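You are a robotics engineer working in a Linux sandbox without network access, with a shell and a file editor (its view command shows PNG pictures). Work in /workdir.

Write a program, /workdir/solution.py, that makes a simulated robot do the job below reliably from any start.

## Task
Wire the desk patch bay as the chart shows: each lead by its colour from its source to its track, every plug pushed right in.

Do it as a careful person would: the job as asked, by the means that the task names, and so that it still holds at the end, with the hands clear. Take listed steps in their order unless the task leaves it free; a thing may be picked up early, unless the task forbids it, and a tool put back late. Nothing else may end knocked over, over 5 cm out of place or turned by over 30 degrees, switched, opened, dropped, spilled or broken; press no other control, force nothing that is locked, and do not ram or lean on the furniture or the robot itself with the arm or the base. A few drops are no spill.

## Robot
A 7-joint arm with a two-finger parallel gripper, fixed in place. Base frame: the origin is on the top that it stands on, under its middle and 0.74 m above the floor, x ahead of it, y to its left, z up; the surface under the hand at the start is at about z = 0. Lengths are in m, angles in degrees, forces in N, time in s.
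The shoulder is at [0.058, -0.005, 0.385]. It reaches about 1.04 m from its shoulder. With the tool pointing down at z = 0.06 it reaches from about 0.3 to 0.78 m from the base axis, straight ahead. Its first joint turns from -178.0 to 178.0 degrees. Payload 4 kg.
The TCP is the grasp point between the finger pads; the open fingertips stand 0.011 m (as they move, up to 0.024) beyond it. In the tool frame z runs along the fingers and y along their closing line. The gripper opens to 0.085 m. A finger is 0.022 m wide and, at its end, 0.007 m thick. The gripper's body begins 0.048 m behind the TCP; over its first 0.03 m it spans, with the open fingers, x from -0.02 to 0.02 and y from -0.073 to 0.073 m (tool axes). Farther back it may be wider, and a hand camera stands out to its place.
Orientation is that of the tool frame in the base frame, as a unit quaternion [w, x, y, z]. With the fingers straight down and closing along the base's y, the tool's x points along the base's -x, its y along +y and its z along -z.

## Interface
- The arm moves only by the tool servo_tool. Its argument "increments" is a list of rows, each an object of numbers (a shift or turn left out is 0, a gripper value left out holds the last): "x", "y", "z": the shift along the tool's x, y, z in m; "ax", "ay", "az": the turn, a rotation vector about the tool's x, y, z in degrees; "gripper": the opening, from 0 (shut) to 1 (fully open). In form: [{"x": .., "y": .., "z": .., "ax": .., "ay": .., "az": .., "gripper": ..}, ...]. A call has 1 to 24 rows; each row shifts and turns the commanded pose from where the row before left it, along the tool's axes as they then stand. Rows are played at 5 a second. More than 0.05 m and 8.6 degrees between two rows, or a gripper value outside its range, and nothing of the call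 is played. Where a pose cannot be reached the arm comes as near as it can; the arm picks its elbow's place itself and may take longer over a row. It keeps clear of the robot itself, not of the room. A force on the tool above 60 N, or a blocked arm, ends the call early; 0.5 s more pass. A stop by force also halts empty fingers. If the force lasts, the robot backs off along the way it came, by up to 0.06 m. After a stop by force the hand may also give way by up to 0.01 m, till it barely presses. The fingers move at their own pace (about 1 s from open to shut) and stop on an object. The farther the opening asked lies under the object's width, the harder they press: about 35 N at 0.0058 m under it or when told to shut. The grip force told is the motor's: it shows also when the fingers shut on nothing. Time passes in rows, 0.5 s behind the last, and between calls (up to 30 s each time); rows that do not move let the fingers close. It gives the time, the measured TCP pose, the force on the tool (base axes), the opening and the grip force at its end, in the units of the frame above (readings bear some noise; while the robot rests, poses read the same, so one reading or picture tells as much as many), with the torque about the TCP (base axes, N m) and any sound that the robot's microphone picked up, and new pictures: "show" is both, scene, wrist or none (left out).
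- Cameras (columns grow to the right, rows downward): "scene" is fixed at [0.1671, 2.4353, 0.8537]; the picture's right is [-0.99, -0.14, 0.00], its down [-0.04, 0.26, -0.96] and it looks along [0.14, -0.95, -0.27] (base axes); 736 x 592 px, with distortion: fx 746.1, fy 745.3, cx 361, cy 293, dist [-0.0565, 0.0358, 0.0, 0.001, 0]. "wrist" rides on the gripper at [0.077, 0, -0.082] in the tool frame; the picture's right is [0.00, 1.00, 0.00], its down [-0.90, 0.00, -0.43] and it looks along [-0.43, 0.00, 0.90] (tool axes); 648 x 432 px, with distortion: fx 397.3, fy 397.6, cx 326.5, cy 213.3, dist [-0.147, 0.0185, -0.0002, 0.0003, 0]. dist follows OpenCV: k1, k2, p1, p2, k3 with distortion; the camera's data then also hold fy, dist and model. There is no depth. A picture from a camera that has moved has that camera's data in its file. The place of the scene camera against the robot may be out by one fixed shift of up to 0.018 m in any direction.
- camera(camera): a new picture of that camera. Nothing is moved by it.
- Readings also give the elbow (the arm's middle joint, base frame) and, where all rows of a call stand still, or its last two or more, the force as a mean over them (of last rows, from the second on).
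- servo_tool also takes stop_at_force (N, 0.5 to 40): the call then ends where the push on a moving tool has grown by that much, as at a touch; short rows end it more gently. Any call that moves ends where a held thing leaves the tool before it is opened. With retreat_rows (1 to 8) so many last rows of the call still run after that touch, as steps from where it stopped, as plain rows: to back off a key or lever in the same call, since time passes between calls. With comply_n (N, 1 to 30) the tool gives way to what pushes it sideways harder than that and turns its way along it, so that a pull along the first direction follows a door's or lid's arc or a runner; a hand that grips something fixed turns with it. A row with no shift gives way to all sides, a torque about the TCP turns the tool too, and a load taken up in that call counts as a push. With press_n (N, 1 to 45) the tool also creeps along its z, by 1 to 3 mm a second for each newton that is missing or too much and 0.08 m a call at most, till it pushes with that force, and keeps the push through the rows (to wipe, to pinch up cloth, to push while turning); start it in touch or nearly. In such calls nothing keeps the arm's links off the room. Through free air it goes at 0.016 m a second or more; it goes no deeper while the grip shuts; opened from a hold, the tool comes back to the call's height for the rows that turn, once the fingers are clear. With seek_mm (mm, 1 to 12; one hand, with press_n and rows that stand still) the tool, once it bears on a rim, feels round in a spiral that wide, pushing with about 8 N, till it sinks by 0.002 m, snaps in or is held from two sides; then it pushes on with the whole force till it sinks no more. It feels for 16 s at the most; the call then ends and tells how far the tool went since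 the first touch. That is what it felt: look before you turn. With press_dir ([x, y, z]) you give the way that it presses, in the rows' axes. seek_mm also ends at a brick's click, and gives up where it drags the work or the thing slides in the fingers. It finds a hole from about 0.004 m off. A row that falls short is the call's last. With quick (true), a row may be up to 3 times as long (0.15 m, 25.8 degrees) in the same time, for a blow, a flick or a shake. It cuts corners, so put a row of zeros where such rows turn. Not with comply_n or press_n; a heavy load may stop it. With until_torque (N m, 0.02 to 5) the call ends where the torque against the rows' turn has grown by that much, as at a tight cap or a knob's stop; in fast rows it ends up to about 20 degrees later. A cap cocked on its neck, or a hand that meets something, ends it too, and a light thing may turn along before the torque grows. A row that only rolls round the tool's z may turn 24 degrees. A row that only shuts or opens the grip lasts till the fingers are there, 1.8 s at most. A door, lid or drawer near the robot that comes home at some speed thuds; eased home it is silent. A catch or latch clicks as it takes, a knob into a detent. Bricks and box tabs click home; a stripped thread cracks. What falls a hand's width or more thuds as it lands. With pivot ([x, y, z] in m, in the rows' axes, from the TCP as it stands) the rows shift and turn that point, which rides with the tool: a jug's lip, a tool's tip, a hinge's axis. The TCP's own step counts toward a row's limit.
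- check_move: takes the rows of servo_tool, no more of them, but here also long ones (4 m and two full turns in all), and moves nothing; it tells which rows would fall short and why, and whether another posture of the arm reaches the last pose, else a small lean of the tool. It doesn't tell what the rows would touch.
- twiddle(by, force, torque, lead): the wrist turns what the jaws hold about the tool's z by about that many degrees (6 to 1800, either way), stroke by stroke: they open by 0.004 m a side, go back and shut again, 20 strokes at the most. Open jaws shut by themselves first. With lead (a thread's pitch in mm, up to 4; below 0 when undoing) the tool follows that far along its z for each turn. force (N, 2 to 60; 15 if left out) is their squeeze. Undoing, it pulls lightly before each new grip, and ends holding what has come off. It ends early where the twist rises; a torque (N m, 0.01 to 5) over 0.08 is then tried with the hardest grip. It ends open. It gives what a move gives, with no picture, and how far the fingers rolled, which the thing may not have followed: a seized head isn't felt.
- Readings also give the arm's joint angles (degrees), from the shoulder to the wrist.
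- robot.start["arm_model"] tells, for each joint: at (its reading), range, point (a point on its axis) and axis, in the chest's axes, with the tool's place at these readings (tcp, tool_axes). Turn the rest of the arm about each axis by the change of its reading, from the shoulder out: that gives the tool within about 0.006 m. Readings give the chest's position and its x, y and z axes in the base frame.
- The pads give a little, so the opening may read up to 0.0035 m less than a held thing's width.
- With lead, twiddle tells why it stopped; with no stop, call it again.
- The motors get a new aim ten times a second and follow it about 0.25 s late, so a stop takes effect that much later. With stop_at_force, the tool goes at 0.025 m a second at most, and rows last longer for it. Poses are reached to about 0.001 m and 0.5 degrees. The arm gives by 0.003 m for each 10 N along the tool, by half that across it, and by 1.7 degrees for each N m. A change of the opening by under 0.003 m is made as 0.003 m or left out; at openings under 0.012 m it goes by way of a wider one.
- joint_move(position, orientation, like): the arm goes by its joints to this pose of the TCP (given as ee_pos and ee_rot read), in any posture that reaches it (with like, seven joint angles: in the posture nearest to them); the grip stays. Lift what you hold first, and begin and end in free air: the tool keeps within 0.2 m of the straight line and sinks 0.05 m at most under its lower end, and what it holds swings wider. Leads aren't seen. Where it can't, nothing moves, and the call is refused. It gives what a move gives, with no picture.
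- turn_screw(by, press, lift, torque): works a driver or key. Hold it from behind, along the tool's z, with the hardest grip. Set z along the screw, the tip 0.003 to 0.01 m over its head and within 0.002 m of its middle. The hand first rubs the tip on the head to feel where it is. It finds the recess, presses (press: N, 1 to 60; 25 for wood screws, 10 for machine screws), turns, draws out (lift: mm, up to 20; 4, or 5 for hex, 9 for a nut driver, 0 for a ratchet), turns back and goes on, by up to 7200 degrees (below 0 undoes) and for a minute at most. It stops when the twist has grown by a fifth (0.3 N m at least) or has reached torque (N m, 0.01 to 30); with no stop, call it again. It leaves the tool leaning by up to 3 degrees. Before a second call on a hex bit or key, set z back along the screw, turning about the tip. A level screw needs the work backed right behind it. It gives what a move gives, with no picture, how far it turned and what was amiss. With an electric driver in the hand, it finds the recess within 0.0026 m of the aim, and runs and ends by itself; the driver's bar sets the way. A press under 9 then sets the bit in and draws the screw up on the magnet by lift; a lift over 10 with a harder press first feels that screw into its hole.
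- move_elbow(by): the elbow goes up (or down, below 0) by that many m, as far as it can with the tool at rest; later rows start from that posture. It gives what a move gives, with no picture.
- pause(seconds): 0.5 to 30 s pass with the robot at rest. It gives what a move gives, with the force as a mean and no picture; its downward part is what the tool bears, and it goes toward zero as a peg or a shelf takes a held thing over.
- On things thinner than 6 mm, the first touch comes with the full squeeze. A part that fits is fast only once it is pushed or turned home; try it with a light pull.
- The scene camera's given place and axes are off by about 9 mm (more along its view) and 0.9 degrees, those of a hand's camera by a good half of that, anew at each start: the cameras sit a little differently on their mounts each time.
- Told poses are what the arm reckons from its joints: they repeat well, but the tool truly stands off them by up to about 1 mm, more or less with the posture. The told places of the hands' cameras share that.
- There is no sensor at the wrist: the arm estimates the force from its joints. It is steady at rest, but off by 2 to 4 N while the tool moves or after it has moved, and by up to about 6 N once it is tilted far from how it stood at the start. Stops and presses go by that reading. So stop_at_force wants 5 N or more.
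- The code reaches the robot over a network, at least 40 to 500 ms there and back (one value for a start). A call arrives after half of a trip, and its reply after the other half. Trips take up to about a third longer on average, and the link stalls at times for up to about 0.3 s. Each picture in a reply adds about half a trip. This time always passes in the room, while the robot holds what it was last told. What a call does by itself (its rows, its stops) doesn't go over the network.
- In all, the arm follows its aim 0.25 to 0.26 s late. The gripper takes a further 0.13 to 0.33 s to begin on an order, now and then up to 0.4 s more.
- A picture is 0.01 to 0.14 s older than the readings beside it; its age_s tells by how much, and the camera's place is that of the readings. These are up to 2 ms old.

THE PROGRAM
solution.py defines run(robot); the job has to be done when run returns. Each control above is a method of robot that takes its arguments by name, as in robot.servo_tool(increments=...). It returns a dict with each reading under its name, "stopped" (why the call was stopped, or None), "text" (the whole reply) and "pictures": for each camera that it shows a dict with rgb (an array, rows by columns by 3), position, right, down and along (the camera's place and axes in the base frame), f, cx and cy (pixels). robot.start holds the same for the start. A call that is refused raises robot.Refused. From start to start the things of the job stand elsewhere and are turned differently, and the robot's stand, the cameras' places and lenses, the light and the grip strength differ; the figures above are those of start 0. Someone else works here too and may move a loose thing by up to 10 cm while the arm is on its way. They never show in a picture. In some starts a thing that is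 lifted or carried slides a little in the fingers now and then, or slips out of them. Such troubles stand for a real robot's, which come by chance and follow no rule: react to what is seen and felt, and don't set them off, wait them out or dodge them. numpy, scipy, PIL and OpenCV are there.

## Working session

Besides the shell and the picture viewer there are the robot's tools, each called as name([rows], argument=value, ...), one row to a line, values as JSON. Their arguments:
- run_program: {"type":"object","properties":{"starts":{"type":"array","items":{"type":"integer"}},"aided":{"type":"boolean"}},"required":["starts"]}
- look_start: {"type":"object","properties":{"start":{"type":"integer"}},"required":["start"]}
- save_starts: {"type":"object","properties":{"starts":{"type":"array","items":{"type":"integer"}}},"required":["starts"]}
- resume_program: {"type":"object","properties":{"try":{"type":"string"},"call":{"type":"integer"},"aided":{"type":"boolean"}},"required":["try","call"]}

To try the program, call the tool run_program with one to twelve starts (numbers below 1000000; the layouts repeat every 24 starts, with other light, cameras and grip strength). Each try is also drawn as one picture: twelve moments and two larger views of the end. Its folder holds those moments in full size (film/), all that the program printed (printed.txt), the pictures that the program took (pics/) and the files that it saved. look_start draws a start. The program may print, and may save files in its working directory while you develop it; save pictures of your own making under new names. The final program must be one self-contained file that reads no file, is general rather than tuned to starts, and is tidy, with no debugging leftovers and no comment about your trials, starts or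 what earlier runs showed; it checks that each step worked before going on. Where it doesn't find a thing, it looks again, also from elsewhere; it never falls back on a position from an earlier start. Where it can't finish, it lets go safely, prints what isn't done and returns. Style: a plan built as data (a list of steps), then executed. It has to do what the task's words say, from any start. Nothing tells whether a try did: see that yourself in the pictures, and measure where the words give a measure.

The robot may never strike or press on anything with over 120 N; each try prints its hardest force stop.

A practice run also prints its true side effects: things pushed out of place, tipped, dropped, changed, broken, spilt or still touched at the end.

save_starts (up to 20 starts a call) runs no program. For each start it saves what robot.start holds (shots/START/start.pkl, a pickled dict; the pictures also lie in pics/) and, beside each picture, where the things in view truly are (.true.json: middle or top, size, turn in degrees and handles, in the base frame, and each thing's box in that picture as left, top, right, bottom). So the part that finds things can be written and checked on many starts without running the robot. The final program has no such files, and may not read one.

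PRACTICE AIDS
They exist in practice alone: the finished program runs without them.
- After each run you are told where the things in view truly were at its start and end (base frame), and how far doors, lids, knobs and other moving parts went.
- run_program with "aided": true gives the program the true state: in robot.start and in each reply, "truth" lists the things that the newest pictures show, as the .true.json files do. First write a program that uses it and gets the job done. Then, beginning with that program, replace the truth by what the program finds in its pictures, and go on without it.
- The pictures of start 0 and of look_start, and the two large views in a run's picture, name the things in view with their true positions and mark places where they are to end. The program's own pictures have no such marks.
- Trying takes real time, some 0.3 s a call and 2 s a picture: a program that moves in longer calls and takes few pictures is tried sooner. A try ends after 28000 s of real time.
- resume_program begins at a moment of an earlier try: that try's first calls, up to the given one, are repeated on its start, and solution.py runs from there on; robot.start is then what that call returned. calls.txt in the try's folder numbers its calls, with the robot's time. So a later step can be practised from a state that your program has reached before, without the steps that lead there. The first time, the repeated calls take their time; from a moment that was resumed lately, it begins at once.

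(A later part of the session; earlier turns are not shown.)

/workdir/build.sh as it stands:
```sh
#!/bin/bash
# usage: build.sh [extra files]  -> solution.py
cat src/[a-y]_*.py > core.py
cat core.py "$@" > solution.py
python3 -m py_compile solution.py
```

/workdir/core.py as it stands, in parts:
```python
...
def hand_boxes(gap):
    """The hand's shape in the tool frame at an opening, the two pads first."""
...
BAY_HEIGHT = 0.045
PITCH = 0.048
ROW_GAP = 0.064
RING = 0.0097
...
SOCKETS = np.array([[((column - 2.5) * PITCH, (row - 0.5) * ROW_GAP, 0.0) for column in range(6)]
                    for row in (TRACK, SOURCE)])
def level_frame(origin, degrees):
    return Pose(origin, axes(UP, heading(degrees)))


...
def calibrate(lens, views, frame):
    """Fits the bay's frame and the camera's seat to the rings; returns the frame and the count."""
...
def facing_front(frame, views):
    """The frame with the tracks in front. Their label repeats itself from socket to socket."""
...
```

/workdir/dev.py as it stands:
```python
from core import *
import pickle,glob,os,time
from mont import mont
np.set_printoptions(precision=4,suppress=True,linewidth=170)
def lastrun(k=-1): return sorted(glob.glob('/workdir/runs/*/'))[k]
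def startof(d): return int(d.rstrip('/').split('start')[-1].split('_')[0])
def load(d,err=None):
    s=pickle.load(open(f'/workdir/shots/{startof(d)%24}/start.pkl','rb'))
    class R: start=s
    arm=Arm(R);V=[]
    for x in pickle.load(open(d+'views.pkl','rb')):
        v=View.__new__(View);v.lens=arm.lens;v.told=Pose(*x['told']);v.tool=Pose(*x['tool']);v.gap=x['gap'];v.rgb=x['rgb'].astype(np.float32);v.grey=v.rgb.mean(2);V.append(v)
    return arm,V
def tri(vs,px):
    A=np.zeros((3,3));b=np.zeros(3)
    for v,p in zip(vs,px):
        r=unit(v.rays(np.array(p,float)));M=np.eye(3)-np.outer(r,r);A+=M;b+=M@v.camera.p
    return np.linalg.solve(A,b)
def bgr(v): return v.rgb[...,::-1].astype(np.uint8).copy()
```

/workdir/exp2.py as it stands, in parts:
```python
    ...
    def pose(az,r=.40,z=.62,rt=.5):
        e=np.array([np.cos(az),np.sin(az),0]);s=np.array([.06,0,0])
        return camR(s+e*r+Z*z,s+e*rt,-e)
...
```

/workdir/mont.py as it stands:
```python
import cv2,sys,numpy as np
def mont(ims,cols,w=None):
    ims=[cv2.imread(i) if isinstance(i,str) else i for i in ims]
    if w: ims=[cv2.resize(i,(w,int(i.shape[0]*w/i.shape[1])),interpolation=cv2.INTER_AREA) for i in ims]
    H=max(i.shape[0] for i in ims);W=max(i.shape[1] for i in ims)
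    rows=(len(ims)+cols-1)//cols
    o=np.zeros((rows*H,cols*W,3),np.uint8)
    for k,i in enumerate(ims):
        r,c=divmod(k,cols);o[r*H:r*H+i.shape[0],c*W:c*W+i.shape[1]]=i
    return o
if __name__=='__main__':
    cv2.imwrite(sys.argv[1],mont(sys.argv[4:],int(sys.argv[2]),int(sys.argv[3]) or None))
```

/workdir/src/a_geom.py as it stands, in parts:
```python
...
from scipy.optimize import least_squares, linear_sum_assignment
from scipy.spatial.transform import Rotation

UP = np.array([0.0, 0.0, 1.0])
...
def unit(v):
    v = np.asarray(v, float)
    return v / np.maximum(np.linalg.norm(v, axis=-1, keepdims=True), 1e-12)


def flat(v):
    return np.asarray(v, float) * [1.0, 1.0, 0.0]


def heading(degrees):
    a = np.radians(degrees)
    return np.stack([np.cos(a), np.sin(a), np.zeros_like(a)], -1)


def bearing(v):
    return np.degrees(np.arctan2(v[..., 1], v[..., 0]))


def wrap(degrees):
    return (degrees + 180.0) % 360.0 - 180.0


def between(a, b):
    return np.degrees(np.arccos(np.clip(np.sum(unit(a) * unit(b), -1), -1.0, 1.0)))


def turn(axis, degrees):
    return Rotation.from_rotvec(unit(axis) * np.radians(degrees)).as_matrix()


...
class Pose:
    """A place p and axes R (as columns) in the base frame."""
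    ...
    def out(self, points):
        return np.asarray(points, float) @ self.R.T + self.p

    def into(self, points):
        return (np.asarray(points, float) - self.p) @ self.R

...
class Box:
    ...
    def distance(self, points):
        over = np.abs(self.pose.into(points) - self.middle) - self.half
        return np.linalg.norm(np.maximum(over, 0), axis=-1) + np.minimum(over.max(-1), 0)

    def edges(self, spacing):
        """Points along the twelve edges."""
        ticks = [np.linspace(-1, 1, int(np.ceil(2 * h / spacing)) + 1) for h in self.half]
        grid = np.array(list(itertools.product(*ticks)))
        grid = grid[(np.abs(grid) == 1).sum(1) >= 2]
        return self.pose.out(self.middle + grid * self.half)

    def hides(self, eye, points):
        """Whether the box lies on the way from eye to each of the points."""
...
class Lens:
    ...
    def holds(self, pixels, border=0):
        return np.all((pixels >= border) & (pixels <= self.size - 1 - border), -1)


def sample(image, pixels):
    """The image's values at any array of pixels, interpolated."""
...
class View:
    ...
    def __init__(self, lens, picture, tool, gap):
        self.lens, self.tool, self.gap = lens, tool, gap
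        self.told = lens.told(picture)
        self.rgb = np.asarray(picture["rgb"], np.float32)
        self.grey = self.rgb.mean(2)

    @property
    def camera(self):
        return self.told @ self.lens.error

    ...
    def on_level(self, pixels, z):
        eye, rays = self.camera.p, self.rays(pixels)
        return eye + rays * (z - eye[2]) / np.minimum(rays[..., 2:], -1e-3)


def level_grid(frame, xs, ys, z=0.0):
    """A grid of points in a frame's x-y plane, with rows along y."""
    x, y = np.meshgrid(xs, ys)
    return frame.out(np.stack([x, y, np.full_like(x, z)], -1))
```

```bash
cd /workdir && cat > src/d_chart.py <<'E'

# ---------------------------------------------------------------- the chart

HUES = {"red": 2.0, "orange": 24.0, "yellow": 48.0, "green": 126.0, "blue": 223.0}
COLOURS = [*HUES, "white"]
CHART_LEAN = Pose(UP * 0.17, turn((1, 0, 0), 60))
DISCS = CHART_LEAN.out(SOCKETS * [0.062 / PITCH, 0.073 / ROW_GAP, 0.0])


def opened(image, width):
    """The image without the bright things that are narrower than width."""
    shape = cv2.MORPH_ELLIPSE if width < 20 else cv2.MORPH_RECT
    return cv2.morphologyEx(image, cv2.MORPH_OPEN, cv2.getStructuringElement(shape, (width, width)))


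def find_chart(view, bay):
    """The chart's level frame behind the bay and the pixels of its twelve discs, or None."""
    value = cv2.GaussianBlur(view.rgb.max(2), (0, 0), 0.8)
    spots = (opened(value, 9) > 1.4 * opened(value, 31) + 5).astype(np.uint8)
    _, _, stats, centres = cv2.connectedComponentsWithStats(spots)
    centres = centres[stats[:, cv2.CC_STAT_AREA] < 900]
    if len(centres) < 12:
        return None
    tree = cKDTree(centres)
    feet = flat(level_grid(bay, np.arange(-0.25, 0.25, 0.006), np.arange(0.15, 0.5, 0.006)))
    feet, best, least = feet.reshape(-1, 3), None, np.inf
    for yaw in bearing(bay.R[:, 0]) + np.arange(-36.0, 37.0, 3.0):
        pixels = view.pixels(feet[:, None, None] + DISCS @ turn(UP, yaw).T)
        misses = np.minimum(tree.query(pixels, distance_upper_bound=14)[0], 14).mean((1, 2))
        if misses.min() < least:
            best, least = [*feet[misses.argmin()], yaw], misses.min()

    def misfit(v):
        pixels = view.pixels(level_frame(v[:3], v[3]).out(DISCS))
        return (pixels - centres[tree.query(pixels)[1]]).ravel()

    fit = least_squares(misfit, best, loss="soft_l1", x_scale="jac")
    if np.abs(fit.fun).max() > 5:
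        return None
    frame = level_frame(flat(fit.x[:3]), fit.x[3])
    return frame, centres[tree.query(view.pixels(level_frame(fit.x[:3], fit.x[3]).out(DISCS)))[1]]


def read_chart(view, discs, grey):
    """For each colour its columns (track, source), or None if a disc's colour is unclear."""
    rgb = sample(cv2.blur(view.rgb, (3, 3)), discs) / grey
    hue, strength, _ = np.moveaxis(cv2.cvtColor(rgb.astype(np.float32), cv2.COLOR_RGB2HSV), -1, 0)
    costs = np.stack([np.abs(wrap(hue - h)) / 20 + (strength < 0.3) for h in HUES.values()]
                     + [strength / 0.3], 1)
    columns = [linear_sum_assignment(cost)[1] for cost in costs]
    if max(cost[range(6), column].max() for cost, column in zip(costs, columns)) > 1:
        return None
    return dict(zip(COLOURS, np.transpose(columns).tolist()))


def chart_solids(frame):
    return {"chart": Box((-0.21, -0.19, -0.02), (0.21, 0.12, 0.003), frame @ CHART_LEAN),
            "easel": Box((-0.16, -0.125, 0.0), (0.16, 0.1, 0.03), frame)}
E
cat > src/e_sight.py <<'E'

# ---------------------------------------------------------------- plugs and cables in pictures

# Distances along a plug, from the middle of its barrel toward its tip.
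TIP, BARREL, BOOT = 0.0485, 0.0145, -0.0245
PLUG_RADIUS, CABLE_RADIUS = 0.0065, 0.0025
SHAFT = 0.03


class Plug:
    """The middle of a plug's barrel, and the way that its tip points."""

    def __init__(self, middle, way, score=1.0):
        self.middle, self.way, self.score = np.asarray(middle, float), unit(way), score

    def at(self, along):
        return self.middle + np.multiply.outer(along, self.way)

    def moved(self, pose):
        return Plug(pose.out(self.middle), pose.R @ self.way, self.score)


def ramp(x, low, high):
    return np.clip((x - low) / (high - low), 0.0, 1.0)


def table_grey(views, bay):
    """The table's colour round the bay: the measure for white and for brightness."""
    grid = level_grid(bay, np.arange(-0.4, 0.4, 0.01), np.arange(-0.2, 0.15, 0.01), -BAY_HEIGHT)
    rgb = np.concatenate([sample(view.rgb, view.pixels(grid))[view.lens.holds(view.pixels(grid))]
                          for view in views])
    value = rgb.max(1)
    return np.median(rgb[value > 0.6 * np.percentile(value, 75)], 0).astype(np.float32)


class Sight:
    """Finds plugs and cables by their colour in any number of views."""

    # Spots of a plug's outline, as (along, across).
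    INSIDE = list(itertools.product((-0.012, -0.006, 0.0, 0.006, 0.0125), (-0.005, 0.0, 0.005)))
    BESIDE = list(itertools.product((-0.01, 0.0, 0.01), (-0.0083, 0.0083)))
    AHEAD = [(0.0175, -0.003), (0.0175, 0.003), (0.027, -0.005), (0.027, 0.005)]
    ON_BOOT = [(-0.018, -0.0015), (-0.018, 0.0015), (-0.021, 0.0)]
    ON_CABLE = list(itertools.product((-0.029, -0.036), (-0.0025, 0.0, 0.0025)))
    SPOTS = np.array(INSIDE + BESIDE + AHEAD + ON_BOOT + ON_CABLE)
    PARTS = np.cumsum([len(INSIDE), len(BESIDE), len(AHEAD), len(ON_BOOT)])

    def __init__(self, bay, solids, grey):
        self.bay, self.solids, self.grey = bay, solids, grey
        self.random = np.random.default_rng(0)
        rise = np.linspace(-1, 1, 160)
        self.ways = heading(np.arange(160) * 137.5) * np.sqrt(1 - rise ** 2)[:, None] + np.outer(rise, UP)

    def shadow(self, view, things):
        """A mask of the pixels that these convex sets of points cover."""
        mask = np.zeros(view.grey.shape, np.uint8)
        for points in things:
            pixels = view.pixels(points)
            pixels = pixels[pixels[:, 0] > -1e3]
            if len(pixels) > 2:
                cv2.fillConvexPoly(mask, cv2.convexHull(np.int32(pixels)), 1)
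        return cv2.dilate(mask, np.ones((5, 5), np.uint8))

    def layers(self, view, colour):
        """By pixel: how well it has the colour, how dark it is, and whether it tells anything."""
        if colour not in view.layers:
            rgb = cv2.GaussianBlur(view.rgb, (0, 0), 0.6) / self.grey
            hue, strength, value = cv2.split(cv2.cvtColor(rgb, cv2.COLOR_RGB2HSV))
            ground = cv2.blur(opened(value, 51), (15, 15))
            lighter = value / np.maximum(ground, 0.55)
            hidden = [self.solids["chart"].edges(0.03)]
            if colour in HUES:
                tint = (ramp(np.abs(wrap(hue - HUES[colour])), *((14, 8) if HUES[colour] < 90 else (40, 25)))
                        * ramp(strength, 0.15, 0.5) * ramp(value, 0.04, 0.1))
            elif colour == "white":
                tint = ramp(lighter, 1.08, 1.35) * ramp(strength, 0.35, 0.25)
                hidden += [Box((-0.15, y, 0), (0.15, y + 0.016, 0), self.bay).edges(0.03)
                           for y in (-0.062, 0.046)]
            else:
                tint = (ramp(lighter, 1.35, 1.25) * ramp(strength, 0.25, 0.18)
                        * ramp(value, 0.25, 0.4))
            hidden += [view.tool.out(box.edges(0.012)) for box in hand_boxes(view.gap)[:8]]
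            valid = 1 - self.shadow(view, hidden)
            view.layers[colour] = np.float32(np.dstack([tint, ramp(value, 0.6, 0.35), np.ones_like(tint)])
                                             * valid[..., None])
        return view.layers[colour]

    def read(self, view, colour, points):
        """The layers at points; what the bay hides tells nothing."""
        values = sample(self.layers(view, colour), view.pixels(points))
        return values * ~self.solids["bay"].hides(view.camera.p, points)[..., None]

    def scores(self, views, colour, middles, ways):
        """How well plugs at these places and ways match the views, from 0 to about 1."""
        total, weight = 0.0, 0.15
        for view in views:
            across = np.cross(ways, unit(middles - view.camera.p))
            side_on = ramp(np.linalg.norm(across, axis=1), 0.3, 0.75)
            points = (middles[:, None] + self.SPOTS[:, :1] * ways[:, None]
                      + self.SPOTS[:, 1:] * unit(across)[:, None])
            values = sample(self.layers(view, colour), view.pixels(points))
            inside, beside, ahead, boot, cable = np.split(values, self.PARTS, 1)
            seen = inside[..., 2].mean(1) * ~self.solids["bay"].hides(view.camera.p, middles)
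            barrel = inside[..., 0].sum(1) / np.maximum(inside[..., 2].sum(1), 1.0)
            ends = (boot[..., 1].mean(1) + cable[..., 0].reshape(-1, 2, 3).max(2).mean(1)
                    + 1 - ahead[..., 0].mean(1) - boot[..., 0].mean(1)) / 3
            match = (barrel * (1 - 0.8 * beside[..., 0].mean(1))
                     * (side_on * (0.3 + 0.7 * ends) + (1 - side_on) * 0.8))
            total, weight = total + seen * match, weight + seen
        return total / weight

    def ground(self, points):
        return BAY_HEIGHT * (self.solids["bay"].distance(flat(points) + UP * 0.01) < 0)

    def refine(self, views, colour, plug, lying=False, spread=0.003):
        """The best match near a plug, free in space or lying on the table."""
        keep = np.array([1.0, 1.0, 0.0 if lying else 1.0])
        middle, way = plug.middle * keep + UP * PLUG_RADIUS * lying, unit(plug.way * keep)
        for spread in spread * 0.7 ** np.arange(7):
            middles = middle + self.random.normal(0, spread, (250, 3)) * keep
            ways = unit(way + self.random.normal(0, spread * 60, (250, 3)) * keep)
            scores = self.scores(views, colour, middles, ways)
            best = np.argsort(-scores)[:20]
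            middle, way = middles[best].mean(0), unit(ways[best].mean(0))
        return Plug(middle, way, scores[best].mean())

    def settle(self, views, colour, plug):
        """A refined plug, taken to lie on the table unless the views say otherwise."""
        free = self.refine(views, colour, plug)
        if free.middle[2] > 0.03 or abs(free.way[2]) > 0.7:
            return free
        lying = self.refine(views, colour, free, lying=True)
        return lying if lying.score > free.score - 0.025 else free

    def seeds(self, views, colour):
        """Places in space where the colour is as thick as a barrel."""
        heights = np.arange(PLUG_RADIUS, 0.2, 0.004)
        ball = np.concatenate([np.eye(3), -np.eye(3)]) * 0.004
        seeds = []
        for view in views:
            depth = cv2.distanceTransform(np.uint8(self.layers(view, colour)[..., 0] > 0.5), cv2.DIST_L2, 5)
            depth = cv2.GaussianBlur(depth, (0, 0), 1.5)
            peaks = np.argwhere((depth > 1.2) & (depth == ndimage.maximum_filter(depth, 9)))
            for row, column in peaks:
                places = view.on_level([column, row], heights[:, None])
                radius = depth[row, column] * view.camera.into(places)[:, 2] / view.lens.focal[0]
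                places = places[(radius > 0.0033) & (radius < 0.009)]
                if len(places):
                    values = sum(self.read(other, colour, places[:, None] + ball).mean(1) for other in views)
                    fill = values[:, 0] / (values[:, 2] + 0.15) - places[:, 2] / 2
                    seeds.append((fill.max(), places[fill.argmax()]))
        kept = []
        for fill, place in sorted(seeds, key=lambda seed: -seed[0]):
            if fill > 0.35 and all(np.linalg.norm(place - other) > 0.007 for other in kept):
                kept.append(place)
        return kept[:40]

    def plugs(self, views, colour, wanted=lambda place: True):
        """The plugs of a colour, the best match first."""
        guesses = []
        for seed in filter(wanted, self.seeds(views, colour)):
            ways = np.repeat(self.ways, 5, 0)
            middles = seed + ways * np.tile(np.linspace(-0.008, 0.008, 5), len(self.ways))[:, None]
            scores = self.scores(views, colour, middles, ways)
            for along in (TIP, BOOT):
                ends = middles + ways * along
                scores -= 20 * np.maximum(self.ground(ends) - 0.004 - ends[:, 2], 0)
            guesses.append(Plug(middles[scores.argmax()], ways[scores.argmax()], scores.max()))
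        found = []
        for guess in sorted(guesses, key=lambda plug: -plug.score)[:8]:
            if all(np.linalg.norm(guess.middle - plug.middle) > 0.012 for plug in found):
                found.append(self.settle(views, colour, guess))
        found = [plug for plug in found if plug.score > 0.42 and wanted(plug.middle)]
        return sorted(found, key=lambda plug: -plug.score)[:2]

    def bare(self, views, points):
        """Whether the bare table shows at points, in the latest view that holds them."""
        bare = np.zeros(points.shape[:-1], bool)
        for view in views:
            values = self.read(view, "table", points)
            bare = np.where(values[..., 2] > 0.99, values[..., 0] > 0.5, bare)
        return bare
E
python3 - <<'E'
import re
p='/workdir/src/a_geom.py';s=open(p).read()
s=s.replace("from scipy.spatial.transform","from scipy.spatial import cKDTree\nfrom scipy.spatial.transform")
s=s.replace("        self.grey = self.rgb.mean(2)\n","        self.grey = self.rgb.mean(2)\n        self.layers = {}\n")
open(p,'w').write(s)
p='/workdir/dev.py';s=open(p).read()
s=s.replace("V.append(v)","v.layers={};V.append(v)")
open(p,'w').write(s)
E
./build.sh; cat > t5.py <<'E'
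from dev import *
import json
for s in (2,4,7,8,11,23):
    d=f'/workdir/runs/016_start{s}/'
    arm,V=load(d)
    fr=[f for f in map(find_bay,V) if f][0]
    fr,n=calibrate(arm.lens,V,fr);fr=facing_front(fr,V)
    T=[t for t in json.load(open(f'shots/{s}/pics/000_scene.true.json'))['things']+json.load(open(f'shots/{s}/pics/000_wrist.true.json'))['things'] if 'plug' in t['name']]
    grey=table_grey(V,fr);print(s,grey)
    ch=fr@level_frame([-.03,.317,-.045],0.)
    for v in V:
        t=time.time();r=find_chart(v,fr)
        if r: print(' chart',fr.into(r[0].p),bearing(r[0].R[:,0]),read_chart(v,r[1],grey),time.time()-t);ch=r[0]
    sight=Sight(fr,dict(chart_solids(ch),bay=Box((-.153,-.069,-.045),(.153,.069,0),fr)),grey)
    for c in COLOURS:
        t=time.time();P=sight.plugs(V,c);o=[]
        for p in P:
            e=[(np.linalg.norm(p.at(.012)-x['centre']),between(p.way,heading(np.float64(x['yaw']-90)))) for x in T if x['name'].startswith(c)]
            e=min(e) if e else (9,9)
            o.append(f'{p.score:.2f} z{p.middle[2]*1000:.0f} e{e[0]*1000:.1f} a{e[1]:.0f}')
        print('  ',c,o,f'{time.time()-t:.1f}s')
E
python3 t5.py
```

```text
2 [108.5977 103.0225  98.6875]
 chart [-0.0285  0.3175 -0.045 ] -45.15295879214594 {'red': [2, 0], 'orange': [3, 5], 'yellow': [0, 1], 'green': [4, 2], 'blue': [1, 3], 'white': [5, 4]} 0.24715518951416016
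   red ['0.69 z7 e1.3 a0', '0.68 z7 e1.4 a1'] 0.1s
   orange ['0.54 z12 e9000.0 a9', '0.52 z7 e9000.0 a9'] 0.4s
   yellow ['0.51 z10 e1088.4 a97', '0.44 z7 e3.0 a6'] 0.2s
   green ['0.67 z7 e1.7 a0', '0.63 z7 e1.5 a1'] 0.1s
   blue ['0.61 z7 e1.5 a3', '0.58 z7 e2.0 a2'] 0.1s
   white ['0.63 z183 e397.7 a92', '0.57 z97 e454.7 a73'] 0.4s
4 [117.6484 112.3438  99.3242]
   red ['0.68 z9 e3.6 a2', '0.63 z7 e0.5 a3'] 0.1s
   orange ['0.57 z39 e149.2 a85', '0.55 z10 e4.0 a1'] 0.4s
   yellow ['0.67 z58 e175.4 a89', '0.67 z41 e168.5 a85'] 0.3s
   green ['0.60 z7 e1.1 a2', '0.58 z7 e0.8 a3'] 0.1s
   blue ['0.74 z7 e44.9 a1'] 0.1s
   white ['0.69 z147 e256.1 a101', '0.68 z120 e203.1 a84'] 0.4s
7 [119.5898 111.459   99.1709]
   red ['0.74 z10 e5.3 a3', '0.72 z9 e4.0 a2'] 0.1s
   orange ['0.60 z15 e1114.0 a73', '0.59 z10 e1075.8 a68'] 0.3s
   yellow ['0.54 z14 e45.0 a13', '0.52 z14 e10.1 a10'] 0.2s
   green ['0.65 z7 e3.3 a2', '0.61 z7 e3.2 a3'] 0.1s
   blue ['0.73 z7 e9000.0 a9', '0.72 z7 e9000.0 a9'] 0.1s
   white ['0.70 z162 e228.7 a106', '0.69 z17 e261.7 a91'] 0.4s
8 [120.4688 114.1562 101.0059]
   red ['0.66 z7 e9000.0 a9', '0.64 z7 e9000.0 a9'] 0.1s
   orange ['0.50 z7 e9000.0 a9', '0.50 z7 e9000.0 a9'] 0.1s
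   yellow ['0.47 z7 e1.2 a2', '0.45 z7 e1.7 a6'] 0.1s
   green ['0.58 z10 e9000.0 a9', '0.55 z7 e9000.0 a9'] 0.1s
   blue ['0.71 z7 e9000.0 a9', '0.70 z7 e9000.0 a9'] 0.1s
   white ['0.68 z26 e9000.0 a9', '0.67 z36 e9000.0 a9'] 0.4s
11 [157.5312 144.5195 126.5469]
 chart [-0.0308  0.3176 -0.045 ] -90.39472963238968 {'red': [2, 0], 'orange': [3, 5], 'yellow': [0, 1], 'green': [4, 2], 'blue': [1, 3], 'white': [5, 4]} 0.23383784294128418
   red ['0.70 z7 e4.8 a1', '0.69 z7 e4.9 a2'] 0.1s
   orange ['0.56 z7 e9000.0 a9', '0.56 z11 e9000.0 a9'] 0.2s
   yellow ['0.50 z7 e2.1 a4', '0.48 z7 e3.8 a1'] 0.3s
   green ['0.66 z9 e12.7 a24', '0.64 z7 e11.8 a25'] 0.1s
   blue ['0.71 z7 e2.6 a0', '0.70 z7 e2.7 a1'] 0.2s
   white ['0.69 z95 e500.1 a111', '0.63 z33 e470.9 a72'] 0.4s
23 [105.3125 101.9023  94.5312]
   red ['0.63 z7 e0.6 a3', '0.61 z7 e0.6 a2'] 0.1s
   orange ['0.56 z43 e151.9 a84', '0.53 z10 e4.0 a2'] 0.3s
   yellow ['0.66 z13 e760.6 a77', '0.60 z14 e745.1 a76'] 0.2s
   green ['0.53 z13 e24.7 a106', '0.52 z12 e25.8 a101'] 0.1s
   blue ['0.69 z7 e45.5 a0', '0.68 z7 e1.5 a1'] 0.1s
   white ['0.65 z30 e519.5 a63', '0.65 z44 e571.7 a118'] 0.4s
```

```bash
cd /workdir && cat > t6.py <<'E'
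from dev import *
ims=[]
for s,k in ((4,0),(11,1)):
    d=f'/workdir/runs/016_start{s}/'
    arm,V=load(d)
    fr=[f for f in map(find_bay,V) if f][0]
    fr,n=calibrate(arm.lens,V,fr);fr=facing_front(fr,V)
    grey=table_grey(V,fr)
    ch=fr@level_frame([-.03,.317,-.045],0.)
    sight=Sight(fr,dict(chart_solids(ch),bay=Box((-.153,-.069,-.045),(.153,.069,0),fr)),grey)
    v=V[k]
    for c in ('orange','yellow','white'):
        L=sight.layers(v,c);im=np.uint8(np.dstack([L[...,1]*90,L[...,0]*255,(1-L[...,2])*120]))
        for p in sight.plugs(V,c): cv2.arrowedLine(im,*[tuple(np.int32(v.pixels(p.at(a)))) for a in (BOOT,TIP)],(255,0,255),1)
        ims.append(im)
cv2.imwrite('v/m1.png',mont(ims,3))
E
python3 t6.py
```

```text
(no output)
```

View /workdir/v/m1.png

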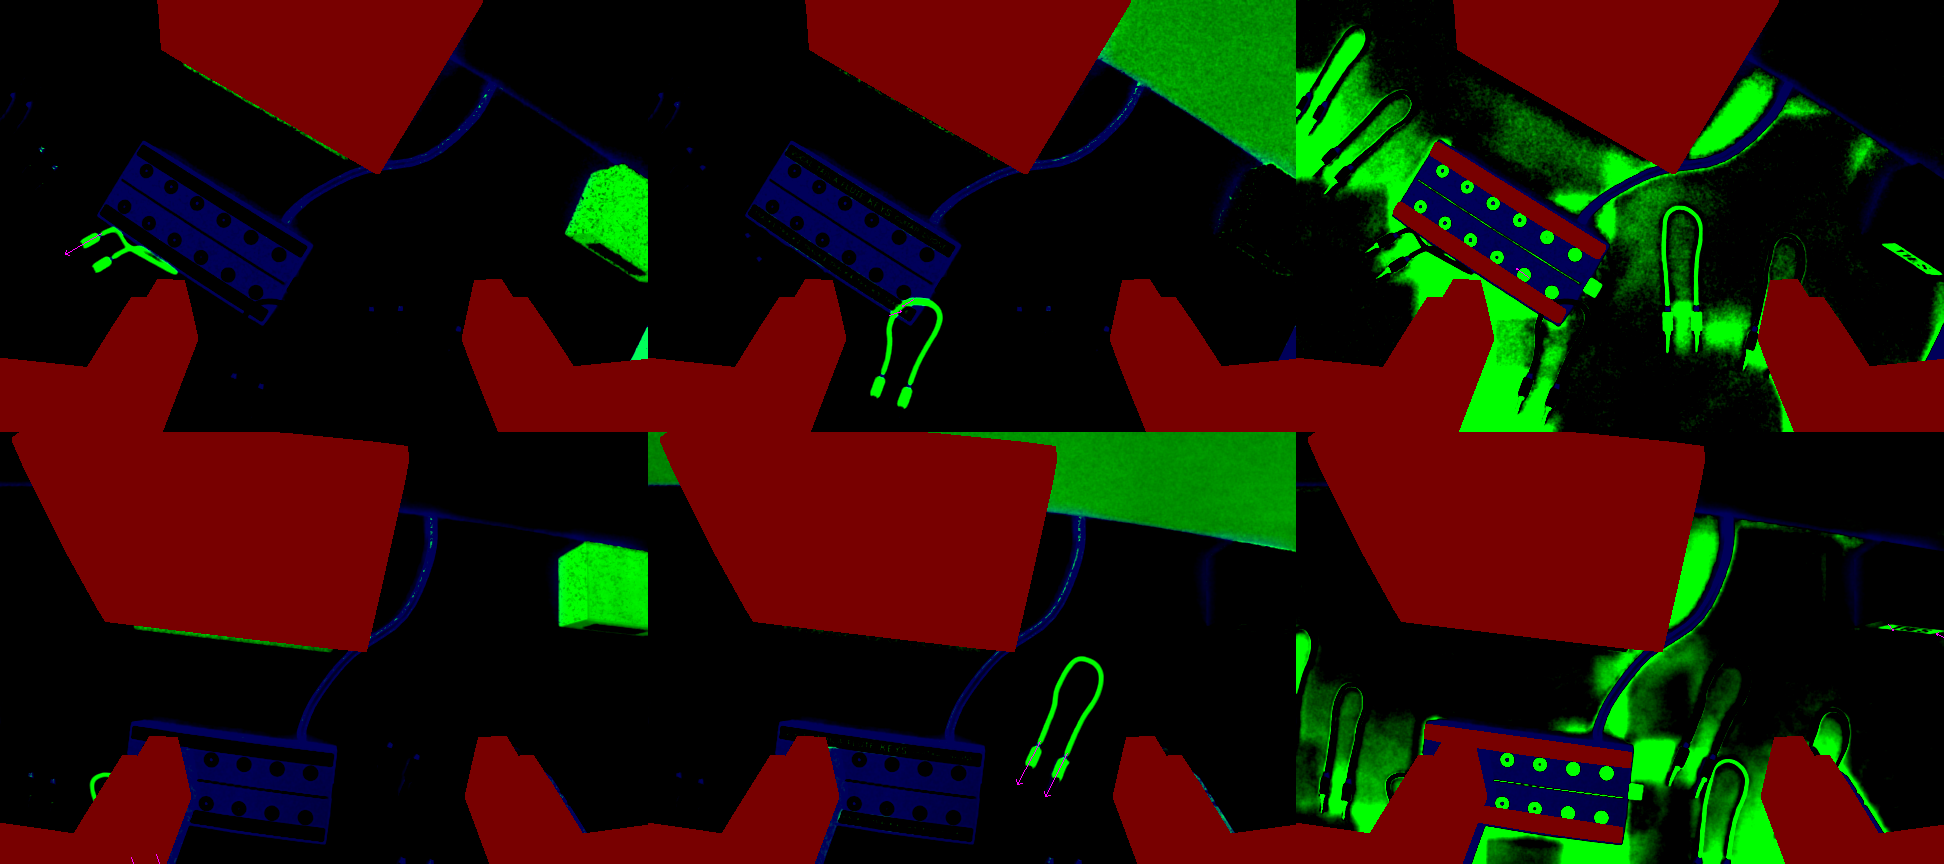

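```bash
cd /workdir && python3 - <<'E'
p='/workdir/src/e_sight.py';s=open(p).read()
s=s.replace('''            ground = cv2.blur(opened(value, 51), (15, 15))
            lighter = value / np.maximum(ground, 0.55)
''','''            plain = np.float32((strength < 0.2) & (value > 0.5) & (value < 1.45))
            lighter = (value * (cv2.blur(plain, (71, 71)) + 0.02)
                       / (cv2.blur(plain * value, (71, 71)) + 0.02))
''')
s=s.replace("ramp(strength, 0.15, 0.5)","ramp(strength, *((0.25, 0.65) if HUES[colour] < 90 else (0.18, 0.5)))")
s=s.replace("tint = ramp(lighter, 1.08, 1.35)","tint = ramp(lighter, 1.1, 1.45)")
s=s.replace('''                           for y in (-0.062, 0.046)]
''','''                           for y in (-0.062, 0.046)]
                hidden += list(self.bay.out(SOCKETS.reshape(-1, 1, 3) + RING * heading(np.arange(0.0, 360.0, 45.0))))
''')
s=s.replace("ramp(value, 0.6, 0.35)","ramp(lighter, 0.75, 0.45)")
s=s.replace('''                     * (side_on * (0.3 + 0.7 * ends) + (1 - side_on) * 0.8))
''','''                     * (side_on * (0.2 + 0.8 * ends) + (1 - side_on) * 0.6))
''')
open(p,'w').write(s)
p='/workdir/t5.py';s=open(p).read()
s=s.replace("P=sight.plugs(V,c)","P=sight.plugs(V,c,lambda p:p[2]<.07 and fr.into(p)[1]<.25 and fr.into(p)[1]>-.35 and abs(fr.into(p)[0])<.6)")
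s=s.replace("        t=time.time();r=find_chart(v,fr)","        r=None")
open(p,'w').write(s)
E
./build.sh; python3 t5.py; python3 t6.py
```

```text
2 [108.5977 103.0225  98.6875]
   red ['0.73 z7 e1.4 a0', '0.73 z7 e1.4 a1'] 0.1s
   orange ['0.68 z7 e9000.0 a9', '0.60 z9 e9000.0 a9'] 0.1s
   yellow ['0.55 z7 e2.8 a2', '0.52 z7 e4.1 a4'] 0.1s
   green ['0.66 z7 e1.7 a1', '0.64 z7 e1.6 a1'] 0.1s
   blue ['0.69 z7 e1.9 a3', '0.66 z7 e1.7 a2'] 0.1s
   white ['0.70 z10 e2.6 a3', '0.67 z9 e3.4 a2'] 0.1s
4 [117.6484 112.3438  99.3242]
   red ['0.68 z7 e1.1 a1', '0.63 z7 e0.5 a1'] 0.1s
   orange ['0.68 z9 e2.0 a2', '0.66 z8 e1.8 a5'] 0.3s
   yellow ['0.62 z7 e2.5 a1', '0.61 z7 e1.0 a3'] 0.2s
   green ['0.62 z8 e2.5 a18', '0.57 z7 e1.0 a5'] 0.1s
   blue ['0.77 z7 e44.9 a1'] 0.1s
   white ['0.75 z7 e44.9 a0', '0.67 z7 e1.2 a1'] 0.1s
7 [119.5898 111.459   99.1709]
   red ['0.73 z7 e2.3 a1', '0.71 z7 e2.2 a2'] 0.2s
   orange ['0.58 z7 e3.6 a2', '0.58 z7 e3.6 a2'] 0.2s
   yellow ['0.62 z7 e45.3 a1', '0.61 z7 e0.6 a1'] 0.1s
   green ['0.65 z7 e3.2 a2', '0.59 z7 e3.4 a3'] 0.1s
   blue ['0.77 z7 e9000.0 a9', '0.75 z7 e9000.0 a9'] 0.1s
   white ['0.78 z10 e3.2 a1', '0.76 z9 e46.0 a7'] 0.1s
8 [120.4688 114.1562 101.0059]
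   red ['0.66 z7 e9000.0 a9', '0.64 z7 e9000.0 a9'] 0.1s
   orange ['0.65 z7 e9000.0 a9', '0.64 z7 e9000.0 a9'] 0.1s
   yellow ['0.60 z7 e1.8 a1', '0.58 z7 e1.8 a1'] 0.1s
   green ['0.54 z7 e9000.0 a9', '0.51 z7 e9000.0 a9'] 0.1s
   blue ['0.76 z7 e9000.0 a9', '0.76 z7 e9000.0 a9'] 0.1s
   white ['0.78 z7 e9000.0 a9', '0.77 z7 e9000.0 a9'] 0.1s
11 [157.5312 144.5195 126.5469]
   red ['0.69 z7 e5.0 a2', '0.69 z7 e4.8 a2'] 0.1s
   orange ['0.66 z7 e9000.0 a9', '0.64 z7 e9000.0 a9'] 0.1s
   yellow ['0.64 z7 e2.8 a1', '0.63 z7 e2.2 a2'] 0.1s
   green ['0.64 z7 e11.3 a22', '0.64 z6 e9.6 a19'] 0.1s
   blue ['0.76 z7 e2.7 a0', '0.73 z7 e2.8 a0'] 0.1s
   white ['0.78 z7 e3.1 a1', '0.77 z7 e2.6 a2'] 0.1s
23 [105.3125 101.9023  94.5312]
   red ['0.63 z7 e0.7 a1', '0.62 z7 e0.6 a2'] 0.1s
   orange ['0.67 z10 e3.4 a0', '0.65 z7 e0.9 a1'] 0.3s
   yellow ['0.62 z7 e1.9 a1', '0.54 z7 e1.4 a1'] 0.1s
   green ['0.53 z7 e0.8 a2', '0.49 z7 e0.5 a3'] 0.1s
   blue ['0.73 z7 e45.4 a1', '0.72 z7 e1.5 a1'] 0.1s
   white ['0.75 z8 e0.8 a10', '0.58 z7 e45.6 a0'] 0.1s
```

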